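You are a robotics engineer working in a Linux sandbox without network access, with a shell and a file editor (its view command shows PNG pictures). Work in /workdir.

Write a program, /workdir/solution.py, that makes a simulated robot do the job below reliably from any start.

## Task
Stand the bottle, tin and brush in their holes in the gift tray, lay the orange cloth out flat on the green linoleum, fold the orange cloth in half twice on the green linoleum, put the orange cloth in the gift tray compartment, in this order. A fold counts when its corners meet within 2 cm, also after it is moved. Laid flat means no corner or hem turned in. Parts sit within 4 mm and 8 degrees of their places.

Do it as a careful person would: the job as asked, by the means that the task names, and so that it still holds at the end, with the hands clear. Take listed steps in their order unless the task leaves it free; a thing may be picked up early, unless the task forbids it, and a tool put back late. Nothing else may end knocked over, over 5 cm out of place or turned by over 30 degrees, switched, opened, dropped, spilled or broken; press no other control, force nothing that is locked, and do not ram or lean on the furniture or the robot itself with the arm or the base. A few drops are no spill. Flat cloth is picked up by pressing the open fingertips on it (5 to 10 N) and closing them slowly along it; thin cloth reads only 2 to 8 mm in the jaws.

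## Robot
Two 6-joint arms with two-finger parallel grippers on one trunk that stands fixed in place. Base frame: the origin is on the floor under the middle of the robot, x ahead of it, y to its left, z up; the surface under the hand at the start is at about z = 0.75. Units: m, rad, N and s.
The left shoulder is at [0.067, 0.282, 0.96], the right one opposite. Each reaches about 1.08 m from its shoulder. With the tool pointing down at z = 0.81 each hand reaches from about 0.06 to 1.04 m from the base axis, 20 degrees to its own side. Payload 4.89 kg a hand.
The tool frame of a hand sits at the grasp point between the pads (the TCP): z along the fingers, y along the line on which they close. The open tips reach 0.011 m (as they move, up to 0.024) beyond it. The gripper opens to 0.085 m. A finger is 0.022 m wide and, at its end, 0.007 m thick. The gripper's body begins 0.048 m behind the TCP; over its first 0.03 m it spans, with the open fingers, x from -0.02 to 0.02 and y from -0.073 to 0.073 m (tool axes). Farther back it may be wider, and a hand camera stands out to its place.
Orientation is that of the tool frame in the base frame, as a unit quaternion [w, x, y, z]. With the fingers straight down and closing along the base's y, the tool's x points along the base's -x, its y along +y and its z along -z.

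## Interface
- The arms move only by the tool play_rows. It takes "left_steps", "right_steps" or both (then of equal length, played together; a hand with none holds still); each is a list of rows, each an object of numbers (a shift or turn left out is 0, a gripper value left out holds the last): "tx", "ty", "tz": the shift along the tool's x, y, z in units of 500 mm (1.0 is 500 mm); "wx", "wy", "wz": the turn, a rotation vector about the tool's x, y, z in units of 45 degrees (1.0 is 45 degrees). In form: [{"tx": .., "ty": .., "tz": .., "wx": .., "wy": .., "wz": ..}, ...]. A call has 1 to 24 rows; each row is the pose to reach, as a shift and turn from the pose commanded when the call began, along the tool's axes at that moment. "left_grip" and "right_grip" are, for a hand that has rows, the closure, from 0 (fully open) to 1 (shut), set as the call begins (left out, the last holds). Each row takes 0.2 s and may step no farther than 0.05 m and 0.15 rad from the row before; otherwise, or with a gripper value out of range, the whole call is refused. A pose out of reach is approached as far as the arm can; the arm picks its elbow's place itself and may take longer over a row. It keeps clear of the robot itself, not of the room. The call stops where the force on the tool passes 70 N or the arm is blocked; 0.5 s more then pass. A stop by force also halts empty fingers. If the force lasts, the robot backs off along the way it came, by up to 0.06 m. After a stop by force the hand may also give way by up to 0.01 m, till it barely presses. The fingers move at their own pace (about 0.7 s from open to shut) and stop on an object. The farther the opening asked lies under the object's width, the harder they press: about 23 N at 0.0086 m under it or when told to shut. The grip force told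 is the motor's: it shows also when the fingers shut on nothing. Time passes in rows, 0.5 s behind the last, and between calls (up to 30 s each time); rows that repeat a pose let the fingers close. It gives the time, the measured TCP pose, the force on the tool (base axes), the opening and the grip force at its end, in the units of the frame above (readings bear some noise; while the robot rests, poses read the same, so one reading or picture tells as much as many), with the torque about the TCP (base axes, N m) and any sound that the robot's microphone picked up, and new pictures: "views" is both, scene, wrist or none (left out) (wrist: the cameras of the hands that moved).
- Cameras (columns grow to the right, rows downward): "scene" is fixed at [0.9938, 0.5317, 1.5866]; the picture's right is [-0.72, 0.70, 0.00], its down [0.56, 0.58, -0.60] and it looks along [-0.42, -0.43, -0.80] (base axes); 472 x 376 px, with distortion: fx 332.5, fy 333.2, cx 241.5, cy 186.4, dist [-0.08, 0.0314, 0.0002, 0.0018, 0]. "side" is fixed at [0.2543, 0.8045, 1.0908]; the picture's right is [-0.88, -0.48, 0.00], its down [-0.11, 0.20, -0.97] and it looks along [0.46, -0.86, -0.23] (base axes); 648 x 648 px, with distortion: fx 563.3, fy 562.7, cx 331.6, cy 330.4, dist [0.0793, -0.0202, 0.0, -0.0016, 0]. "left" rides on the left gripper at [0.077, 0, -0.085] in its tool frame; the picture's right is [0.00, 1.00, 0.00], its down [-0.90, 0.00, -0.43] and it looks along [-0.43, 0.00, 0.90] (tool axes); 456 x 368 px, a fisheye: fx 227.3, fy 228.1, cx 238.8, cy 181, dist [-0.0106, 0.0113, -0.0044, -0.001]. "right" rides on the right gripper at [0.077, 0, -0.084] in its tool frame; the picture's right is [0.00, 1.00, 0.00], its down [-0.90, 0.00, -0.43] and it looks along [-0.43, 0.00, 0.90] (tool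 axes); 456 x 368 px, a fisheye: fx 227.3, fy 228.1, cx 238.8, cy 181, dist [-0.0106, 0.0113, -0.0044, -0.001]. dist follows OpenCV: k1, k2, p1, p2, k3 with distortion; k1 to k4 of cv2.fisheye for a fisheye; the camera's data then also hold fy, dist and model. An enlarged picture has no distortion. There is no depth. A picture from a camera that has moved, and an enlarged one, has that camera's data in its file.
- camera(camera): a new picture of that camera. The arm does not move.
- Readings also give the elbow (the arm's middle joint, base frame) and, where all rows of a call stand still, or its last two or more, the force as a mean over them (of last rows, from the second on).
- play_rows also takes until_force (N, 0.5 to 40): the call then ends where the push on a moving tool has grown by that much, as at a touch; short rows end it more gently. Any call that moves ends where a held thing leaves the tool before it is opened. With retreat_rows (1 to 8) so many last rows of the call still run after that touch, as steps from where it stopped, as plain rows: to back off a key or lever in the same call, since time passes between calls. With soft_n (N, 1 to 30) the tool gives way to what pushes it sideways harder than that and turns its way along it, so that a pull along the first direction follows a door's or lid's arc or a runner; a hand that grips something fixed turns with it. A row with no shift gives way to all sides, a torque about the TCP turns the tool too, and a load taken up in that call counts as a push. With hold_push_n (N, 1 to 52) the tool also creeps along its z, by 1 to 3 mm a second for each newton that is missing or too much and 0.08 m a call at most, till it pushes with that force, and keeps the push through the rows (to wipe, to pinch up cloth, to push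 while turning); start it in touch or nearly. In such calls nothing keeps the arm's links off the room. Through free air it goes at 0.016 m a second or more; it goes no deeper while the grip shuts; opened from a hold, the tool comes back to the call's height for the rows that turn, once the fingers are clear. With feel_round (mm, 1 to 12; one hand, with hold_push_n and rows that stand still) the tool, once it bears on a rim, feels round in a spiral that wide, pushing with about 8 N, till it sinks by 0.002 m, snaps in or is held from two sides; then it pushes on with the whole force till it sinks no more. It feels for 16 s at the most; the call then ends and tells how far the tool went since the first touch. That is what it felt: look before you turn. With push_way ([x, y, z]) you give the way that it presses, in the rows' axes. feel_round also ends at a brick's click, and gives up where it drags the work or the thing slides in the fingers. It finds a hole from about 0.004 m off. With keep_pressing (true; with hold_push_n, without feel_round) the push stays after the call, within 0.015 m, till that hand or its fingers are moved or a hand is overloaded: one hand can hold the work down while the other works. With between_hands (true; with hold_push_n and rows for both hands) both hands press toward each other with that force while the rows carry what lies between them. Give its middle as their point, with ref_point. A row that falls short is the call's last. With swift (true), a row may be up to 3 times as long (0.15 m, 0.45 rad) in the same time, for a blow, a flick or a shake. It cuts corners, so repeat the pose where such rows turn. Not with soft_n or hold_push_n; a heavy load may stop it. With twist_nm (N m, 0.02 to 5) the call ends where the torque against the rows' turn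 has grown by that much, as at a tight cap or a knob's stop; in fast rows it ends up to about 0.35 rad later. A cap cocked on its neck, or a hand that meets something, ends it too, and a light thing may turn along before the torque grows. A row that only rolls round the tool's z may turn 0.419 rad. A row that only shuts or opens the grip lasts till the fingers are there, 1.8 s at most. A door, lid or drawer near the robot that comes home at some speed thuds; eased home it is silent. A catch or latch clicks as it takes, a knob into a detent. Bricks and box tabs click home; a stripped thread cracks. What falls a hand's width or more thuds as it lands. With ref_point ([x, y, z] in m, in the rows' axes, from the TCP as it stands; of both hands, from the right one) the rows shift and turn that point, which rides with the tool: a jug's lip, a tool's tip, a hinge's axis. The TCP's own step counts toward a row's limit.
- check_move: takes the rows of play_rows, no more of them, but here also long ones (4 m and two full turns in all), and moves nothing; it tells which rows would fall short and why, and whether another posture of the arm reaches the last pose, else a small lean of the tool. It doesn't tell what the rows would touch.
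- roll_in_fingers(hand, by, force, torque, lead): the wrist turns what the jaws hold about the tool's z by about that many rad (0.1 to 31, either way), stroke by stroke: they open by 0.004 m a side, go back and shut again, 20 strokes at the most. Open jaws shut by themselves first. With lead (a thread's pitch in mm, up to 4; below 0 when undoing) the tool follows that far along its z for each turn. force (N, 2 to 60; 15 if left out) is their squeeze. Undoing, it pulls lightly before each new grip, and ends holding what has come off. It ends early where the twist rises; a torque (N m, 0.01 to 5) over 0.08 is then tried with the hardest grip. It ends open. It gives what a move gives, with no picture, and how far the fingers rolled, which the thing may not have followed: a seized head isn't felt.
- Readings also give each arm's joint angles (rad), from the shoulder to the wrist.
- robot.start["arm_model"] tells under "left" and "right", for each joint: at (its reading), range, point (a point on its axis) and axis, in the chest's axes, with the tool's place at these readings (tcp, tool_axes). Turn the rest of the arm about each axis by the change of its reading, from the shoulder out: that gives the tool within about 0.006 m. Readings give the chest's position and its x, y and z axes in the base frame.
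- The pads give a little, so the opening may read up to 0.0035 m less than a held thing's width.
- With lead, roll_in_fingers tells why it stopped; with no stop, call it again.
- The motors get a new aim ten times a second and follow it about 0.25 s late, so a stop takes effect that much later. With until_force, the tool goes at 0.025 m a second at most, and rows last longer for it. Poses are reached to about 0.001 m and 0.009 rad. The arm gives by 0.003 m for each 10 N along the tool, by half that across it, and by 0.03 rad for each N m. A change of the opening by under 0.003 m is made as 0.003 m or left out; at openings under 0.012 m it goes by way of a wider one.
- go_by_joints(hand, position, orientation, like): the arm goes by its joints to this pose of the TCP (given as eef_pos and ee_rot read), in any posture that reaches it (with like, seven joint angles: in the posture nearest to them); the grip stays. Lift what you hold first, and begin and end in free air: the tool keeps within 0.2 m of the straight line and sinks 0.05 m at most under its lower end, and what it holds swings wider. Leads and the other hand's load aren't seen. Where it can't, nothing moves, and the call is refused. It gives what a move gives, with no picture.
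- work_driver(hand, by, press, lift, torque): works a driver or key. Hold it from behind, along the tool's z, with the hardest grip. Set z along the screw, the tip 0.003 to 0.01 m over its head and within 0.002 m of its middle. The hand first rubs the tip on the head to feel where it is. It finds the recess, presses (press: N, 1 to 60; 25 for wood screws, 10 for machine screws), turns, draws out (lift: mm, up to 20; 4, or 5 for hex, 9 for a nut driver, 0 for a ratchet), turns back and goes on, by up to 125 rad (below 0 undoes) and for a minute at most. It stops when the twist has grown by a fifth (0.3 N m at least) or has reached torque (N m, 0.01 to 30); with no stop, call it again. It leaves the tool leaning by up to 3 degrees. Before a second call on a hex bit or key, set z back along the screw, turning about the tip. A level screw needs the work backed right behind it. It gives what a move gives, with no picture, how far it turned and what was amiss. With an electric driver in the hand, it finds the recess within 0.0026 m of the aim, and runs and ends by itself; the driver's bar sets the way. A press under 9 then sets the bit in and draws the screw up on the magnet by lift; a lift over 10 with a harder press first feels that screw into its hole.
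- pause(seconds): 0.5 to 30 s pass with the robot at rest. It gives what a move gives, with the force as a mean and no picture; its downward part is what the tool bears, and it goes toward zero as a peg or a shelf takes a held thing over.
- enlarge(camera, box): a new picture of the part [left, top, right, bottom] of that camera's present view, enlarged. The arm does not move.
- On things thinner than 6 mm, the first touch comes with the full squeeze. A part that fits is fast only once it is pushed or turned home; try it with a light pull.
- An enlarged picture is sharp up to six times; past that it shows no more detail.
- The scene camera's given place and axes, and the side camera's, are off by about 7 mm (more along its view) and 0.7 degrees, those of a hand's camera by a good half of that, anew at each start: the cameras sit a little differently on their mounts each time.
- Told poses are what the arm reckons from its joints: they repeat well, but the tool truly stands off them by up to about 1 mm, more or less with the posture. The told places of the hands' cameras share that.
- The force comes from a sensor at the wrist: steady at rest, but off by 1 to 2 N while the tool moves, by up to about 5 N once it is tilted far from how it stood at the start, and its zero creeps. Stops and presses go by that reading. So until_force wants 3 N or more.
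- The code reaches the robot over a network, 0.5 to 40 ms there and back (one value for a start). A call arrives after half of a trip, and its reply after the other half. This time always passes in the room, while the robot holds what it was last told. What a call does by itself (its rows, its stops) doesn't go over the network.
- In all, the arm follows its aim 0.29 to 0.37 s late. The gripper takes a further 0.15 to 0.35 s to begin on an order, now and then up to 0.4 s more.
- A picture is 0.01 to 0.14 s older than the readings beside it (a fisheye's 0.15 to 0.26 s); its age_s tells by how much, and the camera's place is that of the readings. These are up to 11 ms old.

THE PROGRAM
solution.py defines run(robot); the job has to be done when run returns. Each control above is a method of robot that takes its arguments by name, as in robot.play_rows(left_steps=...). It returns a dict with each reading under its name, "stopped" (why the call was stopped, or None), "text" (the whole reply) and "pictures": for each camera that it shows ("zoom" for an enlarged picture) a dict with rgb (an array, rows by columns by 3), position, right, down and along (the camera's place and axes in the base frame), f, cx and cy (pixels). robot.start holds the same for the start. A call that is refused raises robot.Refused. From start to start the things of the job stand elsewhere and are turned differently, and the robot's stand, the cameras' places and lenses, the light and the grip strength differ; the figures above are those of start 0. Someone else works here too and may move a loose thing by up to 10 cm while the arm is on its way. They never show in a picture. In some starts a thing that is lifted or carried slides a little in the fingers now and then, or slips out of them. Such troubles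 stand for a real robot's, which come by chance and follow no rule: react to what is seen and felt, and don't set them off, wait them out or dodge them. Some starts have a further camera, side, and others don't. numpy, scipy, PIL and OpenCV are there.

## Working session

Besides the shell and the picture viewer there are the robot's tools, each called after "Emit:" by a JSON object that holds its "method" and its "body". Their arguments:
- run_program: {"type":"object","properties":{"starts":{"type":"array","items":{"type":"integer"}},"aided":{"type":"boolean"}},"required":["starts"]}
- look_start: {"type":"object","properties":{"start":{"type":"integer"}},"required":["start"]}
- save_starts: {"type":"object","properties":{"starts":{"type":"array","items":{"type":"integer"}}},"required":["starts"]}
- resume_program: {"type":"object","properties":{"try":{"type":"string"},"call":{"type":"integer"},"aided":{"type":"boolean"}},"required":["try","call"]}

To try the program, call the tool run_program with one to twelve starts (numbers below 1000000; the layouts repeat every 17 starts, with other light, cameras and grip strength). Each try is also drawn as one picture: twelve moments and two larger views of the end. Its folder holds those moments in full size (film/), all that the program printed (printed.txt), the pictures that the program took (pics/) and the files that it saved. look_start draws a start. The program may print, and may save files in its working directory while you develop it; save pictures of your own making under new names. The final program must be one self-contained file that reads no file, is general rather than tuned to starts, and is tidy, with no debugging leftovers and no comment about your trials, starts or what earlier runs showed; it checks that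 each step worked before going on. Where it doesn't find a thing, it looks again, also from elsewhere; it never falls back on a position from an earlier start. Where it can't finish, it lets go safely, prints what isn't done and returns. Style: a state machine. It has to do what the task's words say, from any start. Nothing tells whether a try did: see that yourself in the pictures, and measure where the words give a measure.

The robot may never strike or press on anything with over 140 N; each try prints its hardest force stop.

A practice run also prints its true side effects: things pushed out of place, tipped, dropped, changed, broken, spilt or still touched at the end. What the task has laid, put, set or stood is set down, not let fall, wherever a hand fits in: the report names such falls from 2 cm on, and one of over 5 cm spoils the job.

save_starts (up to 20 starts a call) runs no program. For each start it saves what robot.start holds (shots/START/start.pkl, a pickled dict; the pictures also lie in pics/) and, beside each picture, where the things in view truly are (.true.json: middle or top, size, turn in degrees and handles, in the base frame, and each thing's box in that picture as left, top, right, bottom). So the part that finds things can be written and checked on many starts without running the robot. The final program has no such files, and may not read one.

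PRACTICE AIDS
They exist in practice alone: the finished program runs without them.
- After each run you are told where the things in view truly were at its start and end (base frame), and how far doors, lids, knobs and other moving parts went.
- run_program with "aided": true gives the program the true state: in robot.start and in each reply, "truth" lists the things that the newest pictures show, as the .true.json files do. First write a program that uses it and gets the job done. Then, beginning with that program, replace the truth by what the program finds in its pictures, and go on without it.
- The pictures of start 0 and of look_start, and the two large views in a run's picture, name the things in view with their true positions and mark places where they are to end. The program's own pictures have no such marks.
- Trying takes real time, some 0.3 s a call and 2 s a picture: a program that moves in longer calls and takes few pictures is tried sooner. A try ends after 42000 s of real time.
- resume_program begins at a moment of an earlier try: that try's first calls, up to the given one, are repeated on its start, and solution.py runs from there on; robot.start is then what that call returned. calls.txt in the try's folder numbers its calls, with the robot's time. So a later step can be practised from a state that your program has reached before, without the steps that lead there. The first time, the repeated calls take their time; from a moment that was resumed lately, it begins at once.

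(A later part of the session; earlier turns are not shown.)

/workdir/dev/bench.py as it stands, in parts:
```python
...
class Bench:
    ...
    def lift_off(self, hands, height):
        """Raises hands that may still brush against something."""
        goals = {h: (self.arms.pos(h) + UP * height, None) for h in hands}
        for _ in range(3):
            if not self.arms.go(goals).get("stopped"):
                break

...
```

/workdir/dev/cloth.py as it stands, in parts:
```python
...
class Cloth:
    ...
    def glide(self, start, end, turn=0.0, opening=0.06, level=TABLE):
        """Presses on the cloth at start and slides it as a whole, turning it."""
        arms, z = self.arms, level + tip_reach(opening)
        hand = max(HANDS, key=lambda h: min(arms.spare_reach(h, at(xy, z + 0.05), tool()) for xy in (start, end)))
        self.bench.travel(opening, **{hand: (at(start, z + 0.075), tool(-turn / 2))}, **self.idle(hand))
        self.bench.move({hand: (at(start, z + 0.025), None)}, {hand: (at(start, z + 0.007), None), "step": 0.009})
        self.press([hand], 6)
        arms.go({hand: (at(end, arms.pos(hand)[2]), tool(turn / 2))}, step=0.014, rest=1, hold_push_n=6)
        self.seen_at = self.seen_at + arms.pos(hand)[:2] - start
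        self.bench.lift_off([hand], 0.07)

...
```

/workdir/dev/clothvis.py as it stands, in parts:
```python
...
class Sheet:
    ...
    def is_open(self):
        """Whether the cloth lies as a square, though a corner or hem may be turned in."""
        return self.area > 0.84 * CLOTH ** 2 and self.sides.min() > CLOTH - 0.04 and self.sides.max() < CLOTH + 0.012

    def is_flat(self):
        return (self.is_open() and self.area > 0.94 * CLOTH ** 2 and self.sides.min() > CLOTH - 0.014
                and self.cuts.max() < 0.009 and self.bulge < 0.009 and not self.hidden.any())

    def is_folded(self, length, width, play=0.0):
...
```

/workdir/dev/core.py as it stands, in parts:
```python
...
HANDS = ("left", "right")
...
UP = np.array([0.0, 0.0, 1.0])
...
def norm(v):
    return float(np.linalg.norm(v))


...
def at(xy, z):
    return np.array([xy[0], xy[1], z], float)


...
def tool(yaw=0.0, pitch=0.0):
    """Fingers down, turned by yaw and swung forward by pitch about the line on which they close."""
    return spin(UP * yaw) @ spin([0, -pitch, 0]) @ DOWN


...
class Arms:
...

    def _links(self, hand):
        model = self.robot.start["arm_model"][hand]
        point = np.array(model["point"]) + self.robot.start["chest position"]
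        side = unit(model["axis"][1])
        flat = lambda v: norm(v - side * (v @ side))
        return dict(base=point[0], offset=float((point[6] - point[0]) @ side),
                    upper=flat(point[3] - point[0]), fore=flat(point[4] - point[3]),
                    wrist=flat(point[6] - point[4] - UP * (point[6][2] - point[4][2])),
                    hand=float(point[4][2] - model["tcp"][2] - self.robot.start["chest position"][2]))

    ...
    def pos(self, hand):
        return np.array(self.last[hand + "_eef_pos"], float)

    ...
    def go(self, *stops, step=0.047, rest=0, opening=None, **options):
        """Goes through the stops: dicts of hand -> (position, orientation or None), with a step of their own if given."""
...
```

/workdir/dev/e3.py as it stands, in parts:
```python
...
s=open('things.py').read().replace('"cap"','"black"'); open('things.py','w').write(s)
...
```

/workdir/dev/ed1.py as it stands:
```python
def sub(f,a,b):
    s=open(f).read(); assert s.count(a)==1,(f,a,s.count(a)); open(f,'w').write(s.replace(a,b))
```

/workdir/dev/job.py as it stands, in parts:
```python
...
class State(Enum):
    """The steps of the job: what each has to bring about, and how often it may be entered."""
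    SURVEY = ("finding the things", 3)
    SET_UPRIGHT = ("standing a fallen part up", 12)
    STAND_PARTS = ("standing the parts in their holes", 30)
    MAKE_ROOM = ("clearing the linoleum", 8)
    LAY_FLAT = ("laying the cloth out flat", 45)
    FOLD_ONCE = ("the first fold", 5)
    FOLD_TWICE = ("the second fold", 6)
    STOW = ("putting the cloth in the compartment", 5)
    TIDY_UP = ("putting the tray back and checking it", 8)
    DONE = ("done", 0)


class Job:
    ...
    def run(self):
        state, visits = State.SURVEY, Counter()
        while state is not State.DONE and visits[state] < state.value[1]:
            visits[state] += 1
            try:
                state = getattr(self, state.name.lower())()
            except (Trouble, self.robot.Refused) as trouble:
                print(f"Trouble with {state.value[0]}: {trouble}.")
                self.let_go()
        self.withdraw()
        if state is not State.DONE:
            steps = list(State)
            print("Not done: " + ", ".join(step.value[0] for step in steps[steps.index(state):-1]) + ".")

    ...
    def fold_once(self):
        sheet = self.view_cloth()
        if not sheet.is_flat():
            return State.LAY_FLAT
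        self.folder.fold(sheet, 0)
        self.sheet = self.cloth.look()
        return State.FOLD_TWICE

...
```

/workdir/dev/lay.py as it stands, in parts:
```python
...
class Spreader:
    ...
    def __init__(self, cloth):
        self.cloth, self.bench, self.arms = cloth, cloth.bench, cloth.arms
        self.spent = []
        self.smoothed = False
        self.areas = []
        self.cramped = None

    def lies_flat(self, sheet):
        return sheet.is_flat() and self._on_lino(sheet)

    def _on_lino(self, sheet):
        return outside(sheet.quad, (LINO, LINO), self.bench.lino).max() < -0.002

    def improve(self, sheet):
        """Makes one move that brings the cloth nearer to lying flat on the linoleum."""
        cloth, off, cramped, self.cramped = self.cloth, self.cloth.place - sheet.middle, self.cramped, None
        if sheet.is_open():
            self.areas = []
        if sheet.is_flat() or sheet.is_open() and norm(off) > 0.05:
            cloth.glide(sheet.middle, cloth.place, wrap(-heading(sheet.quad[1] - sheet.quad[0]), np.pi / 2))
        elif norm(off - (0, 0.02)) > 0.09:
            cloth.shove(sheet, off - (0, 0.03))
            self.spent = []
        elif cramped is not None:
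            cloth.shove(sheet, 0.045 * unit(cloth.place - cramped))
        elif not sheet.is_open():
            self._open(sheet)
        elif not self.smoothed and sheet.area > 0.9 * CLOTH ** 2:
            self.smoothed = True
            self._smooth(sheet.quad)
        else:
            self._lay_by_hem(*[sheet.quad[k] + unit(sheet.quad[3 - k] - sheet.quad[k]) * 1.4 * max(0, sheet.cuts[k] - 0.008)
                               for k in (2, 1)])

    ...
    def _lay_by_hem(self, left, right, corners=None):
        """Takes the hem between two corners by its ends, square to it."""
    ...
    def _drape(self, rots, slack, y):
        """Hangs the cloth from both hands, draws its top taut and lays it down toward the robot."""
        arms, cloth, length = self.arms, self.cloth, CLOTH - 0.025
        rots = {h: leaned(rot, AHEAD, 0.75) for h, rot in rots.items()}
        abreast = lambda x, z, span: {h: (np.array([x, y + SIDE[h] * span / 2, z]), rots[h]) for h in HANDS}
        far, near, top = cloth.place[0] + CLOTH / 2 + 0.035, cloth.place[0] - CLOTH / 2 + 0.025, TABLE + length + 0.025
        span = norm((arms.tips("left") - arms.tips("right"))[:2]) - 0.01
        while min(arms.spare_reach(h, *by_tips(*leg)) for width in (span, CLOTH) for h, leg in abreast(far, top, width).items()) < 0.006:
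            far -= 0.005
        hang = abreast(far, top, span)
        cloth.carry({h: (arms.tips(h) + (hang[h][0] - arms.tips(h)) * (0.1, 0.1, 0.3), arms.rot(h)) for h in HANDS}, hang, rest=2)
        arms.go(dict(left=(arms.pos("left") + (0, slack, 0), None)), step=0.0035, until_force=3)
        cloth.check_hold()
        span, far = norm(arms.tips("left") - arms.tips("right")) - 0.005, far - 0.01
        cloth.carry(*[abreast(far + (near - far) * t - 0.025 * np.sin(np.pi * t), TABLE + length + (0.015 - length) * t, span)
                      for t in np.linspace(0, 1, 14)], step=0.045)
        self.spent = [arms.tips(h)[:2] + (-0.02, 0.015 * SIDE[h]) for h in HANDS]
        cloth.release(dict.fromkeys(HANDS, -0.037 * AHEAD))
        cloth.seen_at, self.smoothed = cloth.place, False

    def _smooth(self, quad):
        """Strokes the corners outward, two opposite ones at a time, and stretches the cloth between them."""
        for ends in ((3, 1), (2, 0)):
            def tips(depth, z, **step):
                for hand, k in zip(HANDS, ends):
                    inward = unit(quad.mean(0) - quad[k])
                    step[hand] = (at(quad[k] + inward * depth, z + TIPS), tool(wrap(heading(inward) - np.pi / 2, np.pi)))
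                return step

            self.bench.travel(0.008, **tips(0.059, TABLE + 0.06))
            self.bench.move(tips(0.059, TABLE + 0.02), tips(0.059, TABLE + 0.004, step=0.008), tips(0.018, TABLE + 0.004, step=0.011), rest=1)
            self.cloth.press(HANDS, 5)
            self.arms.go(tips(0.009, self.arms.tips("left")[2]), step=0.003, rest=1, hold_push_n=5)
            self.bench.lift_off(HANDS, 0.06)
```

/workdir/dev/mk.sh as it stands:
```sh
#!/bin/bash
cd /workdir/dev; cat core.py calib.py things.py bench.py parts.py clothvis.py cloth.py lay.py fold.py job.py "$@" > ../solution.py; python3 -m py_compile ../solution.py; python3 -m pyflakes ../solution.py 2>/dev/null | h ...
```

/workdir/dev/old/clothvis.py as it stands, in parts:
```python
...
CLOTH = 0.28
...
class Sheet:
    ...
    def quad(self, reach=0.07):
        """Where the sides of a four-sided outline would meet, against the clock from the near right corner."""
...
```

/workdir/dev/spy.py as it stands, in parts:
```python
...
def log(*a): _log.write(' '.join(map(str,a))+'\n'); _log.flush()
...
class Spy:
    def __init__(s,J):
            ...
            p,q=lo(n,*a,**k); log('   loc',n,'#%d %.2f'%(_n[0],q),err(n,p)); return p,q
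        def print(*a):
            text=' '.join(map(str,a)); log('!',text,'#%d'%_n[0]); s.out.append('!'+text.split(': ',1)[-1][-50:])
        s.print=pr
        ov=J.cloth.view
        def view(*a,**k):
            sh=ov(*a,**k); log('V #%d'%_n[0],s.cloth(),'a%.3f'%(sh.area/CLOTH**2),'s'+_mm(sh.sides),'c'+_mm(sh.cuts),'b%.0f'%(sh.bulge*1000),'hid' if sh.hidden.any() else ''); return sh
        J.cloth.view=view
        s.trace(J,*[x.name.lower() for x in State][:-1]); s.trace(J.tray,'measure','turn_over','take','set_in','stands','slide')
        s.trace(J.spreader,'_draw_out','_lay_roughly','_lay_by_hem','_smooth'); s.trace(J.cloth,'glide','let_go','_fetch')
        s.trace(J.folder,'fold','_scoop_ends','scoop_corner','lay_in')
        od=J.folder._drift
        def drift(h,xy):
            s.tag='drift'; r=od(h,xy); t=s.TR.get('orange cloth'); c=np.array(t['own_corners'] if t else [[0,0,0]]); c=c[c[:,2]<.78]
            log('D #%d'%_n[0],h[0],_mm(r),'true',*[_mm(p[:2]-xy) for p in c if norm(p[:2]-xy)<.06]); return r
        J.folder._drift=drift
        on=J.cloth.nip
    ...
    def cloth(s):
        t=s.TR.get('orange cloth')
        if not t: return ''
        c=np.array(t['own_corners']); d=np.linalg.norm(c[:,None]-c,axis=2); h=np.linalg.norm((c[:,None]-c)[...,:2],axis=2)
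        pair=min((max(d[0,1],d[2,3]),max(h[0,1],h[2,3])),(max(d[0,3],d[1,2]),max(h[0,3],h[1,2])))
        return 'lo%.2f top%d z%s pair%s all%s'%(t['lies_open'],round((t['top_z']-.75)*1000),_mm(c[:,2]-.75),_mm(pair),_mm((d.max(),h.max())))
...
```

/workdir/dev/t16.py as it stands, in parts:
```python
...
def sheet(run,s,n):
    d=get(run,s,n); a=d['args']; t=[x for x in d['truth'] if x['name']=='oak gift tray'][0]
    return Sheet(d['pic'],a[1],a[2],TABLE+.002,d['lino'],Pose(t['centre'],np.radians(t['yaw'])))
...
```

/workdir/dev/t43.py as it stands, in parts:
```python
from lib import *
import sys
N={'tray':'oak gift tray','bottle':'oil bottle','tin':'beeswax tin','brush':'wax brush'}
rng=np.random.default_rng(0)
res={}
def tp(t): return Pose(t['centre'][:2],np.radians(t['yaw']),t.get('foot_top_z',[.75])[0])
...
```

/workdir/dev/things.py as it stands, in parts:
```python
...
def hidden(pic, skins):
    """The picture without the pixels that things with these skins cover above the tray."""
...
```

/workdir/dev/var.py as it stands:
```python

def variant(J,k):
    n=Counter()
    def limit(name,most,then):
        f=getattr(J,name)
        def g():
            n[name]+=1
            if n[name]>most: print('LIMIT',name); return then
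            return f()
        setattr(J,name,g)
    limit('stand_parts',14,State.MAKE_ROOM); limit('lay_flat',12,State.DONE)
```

```bash
cd /workdir/dev; export PYTHONPATH=$PYTHONPATH:/workdir/dev:/workdir; python3 - <<'E'
from ed1 import sub
sub('clothvis.py','''    def is_flat(self):
        return (self.is_open() and self.area > 0.94 * CLOTH ** 2 and self.sides.min() > CLOTH - 0.014
                and self.cuts.max() < 0.009 and self.bulge < 0.009 and not self.hidden.any())
''','''    def is_flat(self, play):
        """Whether no corner or hem is turned in; the play allows for creases, which shorten the cloth a little."""
        return (self.is_open() and self.area > (0.945 - 4 * play) * CLOTH ** 2 and self.sides.min() > CLOTH - 0.011 - play
                and max(self.cuts.max(), self.bulge) < 0.0065 + play / 2 and not self.hidden.any())
''')
sub('lay.py','''        self.smoothed = False
        self.areas = []
        self.cramped = None

    def lies_flat(self, sheet):
        return sheet.is_flat() and self._on_lino(sheet)
''','''        self.smoothed = self.creased_near = False
        self.relaid = 0
        self.areas = []
        self.cramped = None

    def _flat(self, sheet):
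        return sheet.is_flat(0.005 * self.smoothed + 0.005 * (self.relaid > 2))

    def lies_flat(self, sheet):
        return self._flat(sheet) and self._on_lino(sheet)
''')
sub('lay.py','''        if sheet.is_flat() or sheet.is_open() and norm(off) > 0.05:''','''        if self._flat(sheet) or sheet.is_open() and norm(off) > 0.05:''')
sub('lay.py','''        else:
            self._lay_by_hem(*[sheet.quad[k]''','''        else:
            self.relaid += 1
            self._lay_by_hem(*[sheet.quad[k]''')
sub('lay.py','''        cloth.seen_at, self.smoothed = cloth.place, False
''','''        cloth.seen_at, self.smoothed, self.creased_near = cloth.place, False, True

    def turn_creases_away(self, sheet):
        """Turns the cloth half round, so that the corners which the fingers have bent up will point into the folds."""
        self.creased_near = False
        self.cloth.glide(sheet.middle, self.cloth.place + (0.03, 0.06), 3.14)
''')
sub('lay.py','''            self.bench.lift_off(HANDS, 0.06)
''','''            self.arms.go({h: (self.arms.pos(h) + UP * 0.012, None) for h in HANDS}, rest=2, opening=0.025)
            self.bench.lift_off(HANDS, 0.05)
''')
sub('cloth.py','''        arms.go({hand: (at(end, arms.pos(hand)[2]), tool(turn / 2))}, step=0.014, rest=1, hold_push_n=6)
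''','''        turns = [-turn / 2] * (abs(turn) > 2) + [turn / 2]
        arms.go(*[{hand: (at(end, arms.pos(hand)[2]), tool(yaw))} for yaw in turns], step=0.014, rest=1, hold_push_n=6)
''')
sub('cloth.py','''        """Presses on the cloth at start and slides it as a whole, turning it."""''','''        """Presses on the cloth at start and slides it as a whole, turning it; a wide turn is made at the end."""''')
sub('job.py','''        if not sheet.is_flat():
            return State.LAY_FLAT
''','''        if not sheet.is_flat(0.014):
            return State.LAY_FLAT
        if self.spreader.creased_near:
            self.spreader.turn_creases_away(sheet)
            return State.FOLD_ONCE
''')
sub('job.py','FOLD_ONCE = ("the first fold", 5)','FOLD_ONCE = ("the first fold", 10)')
sub('job.py','''            except (Trouble, self.robot.Refused) as trouble:
                print(f"Trouble with {state.value[0]}: {trouble}.")
''','''            except Exception as trouble:
                print(f"Trouble with {state.value[0]}: {trouble}.")
''')
sub('job.py','''            except (Trouble, self.robot.Refused) as trouble:
                print(f"Trouble with letting go''','''            except Exception as trouble:
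                print(f"Trouble with letting go''')
sub('spy.py','''            text=' '.join(map(str,a)); log(''','''            import sys
            e=sys.exc_info()[1]
            if e is not None and not isinstance(e,Trouble): log(traceback.format_exc()); s.out.append('EXC')
            text=' '.join(map(str,a)); log(''')
sub('spy.py',"'measure','turn_over','take',","'measure','turn_over','take_out','take',")
E
sed -i 's/def _links(self, hand):/def _links(self, hand):/' core.py; ./mk.sh spy.py var.py; python3 dry.py | tail -12; python3 t16.py 2>&1 | tail -15; cat fake.py | head -60
```

```text
> lay_flat #168 c479 t420
V #170 lo0.29 top50 z(1,1,1,1) pair(148,148) all(209,209) a0.261 s(105,207,100,230) c(4,35,22,16) b38 
> glide (742,416) (709,129) #170 c483 t423
> lay_flat #170 c491 t436
V #172 lo0.29 top50 z(1,1,1,1) pair(148,148) all(209,209) a0.261 s(105,207,100,230) c(4,35,22,16) b38 
> glide (742,416) (709,129) #172 c495 t438
> lay_flat #172 c503 t451
V #174 lo0.29 top50 z(1,1,1,1) pair(148,148) all(209,209) a0.261 s(105,207,100,230) c(4,35,22,16) b38 
> glide (742,416) (709,129) #174 c507 t454
! LIMIT lay_flat #174
END 468.60000000000133 lo0.29 top50 z(1,1,1,1) pair(148,148) all(209,209)
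t was. !the tray is no longer where it was. !the tray is no longer where it was. !the tray is no longer where it was. !the tray is no longer where it was. !the tray is no longer where it was. !the tray is no longer where it was. !the tray is no longer where it was. !LIMIT stand_parts !LIMIT lay_flat lo0.29 top50 z(1,1,1,1) pair(148,148) all(209,209)
glide 13.2 [array([0.71, 0.12, 0.83]), array([ 0.54, -0.18,  1.03])] []
rough 45.8 [array([0.56, 0.29, 0.85]), array([0.56, 0.07, 0.85])] []
draw 61.8 [array([0.67, 0.29, 0.88]), array([ 0.54, -0.18,  1.03])] []
smooth 84.8 [array([0.83, 0.3 , 0.82]), array([0.58, 0.03, 0.82])] []
hem 93.6 [array([0.71, 0.16, 0.83]), array([ 0.54, -0.18,  1.03])] []
hem2 112.8 [array([0.56, 0.3 , 0.85]), array([0.56, 0.02, 0.85])] []
[array([0., 0.]), array([-0.,  0.])]
fold 128.6 [array([0.78, 0.28, 0.85]), array([ 0.78, -0.02,  0.85])] []
Traceback (most recent call last):
  File "/workdir/dev/t16.py", line 22, in <module>
    try: F.corner_to_edge(L[-1])
         ~~~~~~~~~~~~~~~~^^^^^^^
  File "<string>", line 141, in corner_to_edge
  File "<string>", line 79, in glide
TypeError: can't multiply sequence by non-int of type 'numpy.bool'
"""a kinematic stand-in for the robot: catches slips of the pen before a real run. Pictures are the start's."""
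import numpy as np
from scipy.spatial.transform import Rotation as Rot
class Fake:
    class Refused(Exception): pass
    def __init__(s,k):
        from col import load
        s.start,s.T=load(k); s.start['truth']=list(s.T.values()); s.s={a:b for a,b in s.start.items() if a not in('pictures','arm_model')}; s.widths=[]
    def R(s,h): w,x,y,z=s.s[h+'_ee_rot']; return Rot.from_quat([x,y,z,w]).as_matrix()
    def play_rows(s,**k):
        m=3 if k.get('swift') else 1
        for h in('left','right'):
            if h+'_steps' not in k: assert h+'_grip' not in k,'grip without rows'; continue
            rows=k[h+'_steps']; assert 1<=len(rows)<=24; R=s.R(h); p=np.array(s.s[h+'_eef_pos']); pt=np.zeros(3); pr=Rot.identity()
            for r in rows:
                t=np.array([r.get(a,0) for a in('tx','ty','tz')])*.5; w=Rot.from_rotvec(np.array([r.get(a,0) for a in('wx','wy','wz')])*np.pi/4)
                assert np.linalg.norm(t-pt)<=.05*m and (pr.inv()*w).magnitude()<=.15*m; pt,pr=t,w
                if hasattr(s,'A') and s.A.spare_reach(h,p+R@t,R@w.as_matrix())<0: print('reach',h,p+R@t)
            s.s[h+'_eef_pos']=list(p+R@t); q=Rot.from_matrix(R@w.as_matrix()).as_quat(); s.s[h+'_ee_rot']=[q[3],*q[:3]]
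            if h+'_grip' in k:
                w=0.0853*(1-k[h+'_grip']); s.s[h+'_width']=0.003 if w<0.001 else w+0.012*(len(rows)==1 and w<s.s[h+'_width']-0.02)
        s.s['time']+=len(rows)*.2+.5
        return dict(s.s,text='',stopped=None)
    def camera(s,camera): return dict(s.s,pictures={camera:dict(s.start['pictures'][camera])})
    def enlarge(s,camera,box): return dict(s.s,pictures={'zoom':dict(s.start['pictures'][camera])})
```

```bash
cd /workdir/dev; export PYTHONPATH=$PYTHONPATH:/workdir/dev:/workdir; grep -n "abs(turn) > 2" cloth.py; sed -i 's/\* (abs(turn) > 2)/* bool(abs(turn) > 2)/' cloth.py; grep -n "abs(turn) > 2" cloth.py; ./mk.sh spy.py var.py; python3 dry.py | tail; python3 t16.py | tail; wc -l *.py | tail -80
```

```text
79:        turns = [-turn / 2] * (abs(turn) > 2) + [turn / 2]
79:        turns = [-turn / 2] * bool(abs(turn) > 2) + [turn / 2]
> glide (742,416) (709,129) #170 c483 t423
> lay_flat #170 c491 t436
V #172 lo0.29 top50 z(1,1,1,1) pair(148,148) all(209,209) a0.261 s(105,207,100,230) c(4,35,22,16) b38 
> glide (742,416) (709,129) #172 c495 t438
> lay_flat #172 c503 t451
V #174 lo0.29 top50 z(1,1,1,1) pair(148,148) all(209,209) a0.261 s(105,207,100,230) c(4,35,22,16) b38 
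> glide (742,416) (709,129) #174 c507 t454
! LIMIT lay_flat #174
END 468.60000000000133 lo0.29 top50 z(1,1,1,1) pair(148,148) all(209,209)
t was. !the tray is no longer where it was. !the tray is no longer where it was. !the tray is no longer where it was. !the tray is no longer where it was. !the tray is no longer where it was. !the tray is no longer where it was. !the tray is no longer where it was. !LIMIT stand_parts !LIMIT lay_flat lo0.29 top50 z(1,1,1,1) pair(148,148) all(209,209)
in 194.2 [array([0.54, 0.54, 1.04]), array([ 0.72, -0.07,  0.87])] []
fetch 212.2 [array([0.54, 0.54, 1.03]), array([0.67, 0.04, 0.88])] []
State.STOW
State.TIDY_UP
letgo 229.1 [array([0.53, 0.51, 0.88]), array([ 0.73, -0.19,  0.88])] []
lying bottle 1.5 240.9 [array([0.53, 0.51, 0.88]), array([ 0.62, -0.47,  0.86])] []
lying tin 1.3 253.3 [array([0.53, 0.51, 0.88]), array([ 0.62, -0.45,  0.8 ])] []
lying brush 1.1 264.5 [array([0.53, 0.51, 0.88]), array([ 0.61, -0.46,  0.81])] []
upturned tin 1.2 276.3 [array([0.53, 0.51, 0.88]), array([ 0.62, -0.45,  0.8 ])] []
upturned brush 1.1 288.3 [array([0.53, 0.51, 0.88]), array([ 0.62, -0.45,  0.81])] []
    14 devutil2.py
     6 dry.py
   164 e1.py
     5 e2.py
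    33 e3.py
   323 e4.py
    24 e5.py
     2 ed1.py
    75 expbase.py
    25 fake.py
    11 fe.py
   186 fold.py
    96 fold_old.py
    36 hooks.py
   190 job.py
    41 kin.py
   153 lay.py
    12 lib.py
    17 ls.py
    16 mont.py
    41 p1.py
   315 parts.py
    12 pick.py
    34 r1.py
    28 r2.py
    43 r3.py
     6 r4.py
    61 r5.py
    17 r6.py
    14 r7.py
    24 r8.py
    30 r8s.py
    20 rbase.py
    29 see.py
    83 spy.py
    14 sv.py
    20 t1.py
    16 t10.py
    13 t11.py
    12 t12.py
    12 t13.py
     7 t14.py
    18 t15.py
    37 t16.py
    13 t2.py
    21 t3.py
     6 t30.py
    14 t31.py
    19 t32.py
    11 t33.py
    10 t34.py
    12 t35.py
    21 t36.py
    32 t37.py
     9 t38.py
     2 t39.py
    23 t4.py
     7 t40.py
     9 t41.py
     8 t42.py
    15 t43.py
    15 t44.py
    19 t45.py
    11 t46.py
    18 t47.py
    12 t5.py
    21 t6.py
    26 t7.py
    19 t8.py
    22 t9.py
   277 things.py
    22 v.py
    11 var.py
    18 xlook.py
    44 xparts.py
    17 xpat.py
     5 xres.py
    33 xstow.py
     1 xv.py
  4451 totalTraceback (most recent call last):
  File "/workdir/dev/t16.py", line 34, in <module>
    J.tray.set_in(); J.tray.filled.append(n); T(n+' %.1f'%(time.time()-t0))
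    ~~~~~~~~~~~~~^^
  File "<string>", line 192, in set_in
  File "<string>", line 52, in _confirm
lib.Trouble: the tray is no longer where it was
```

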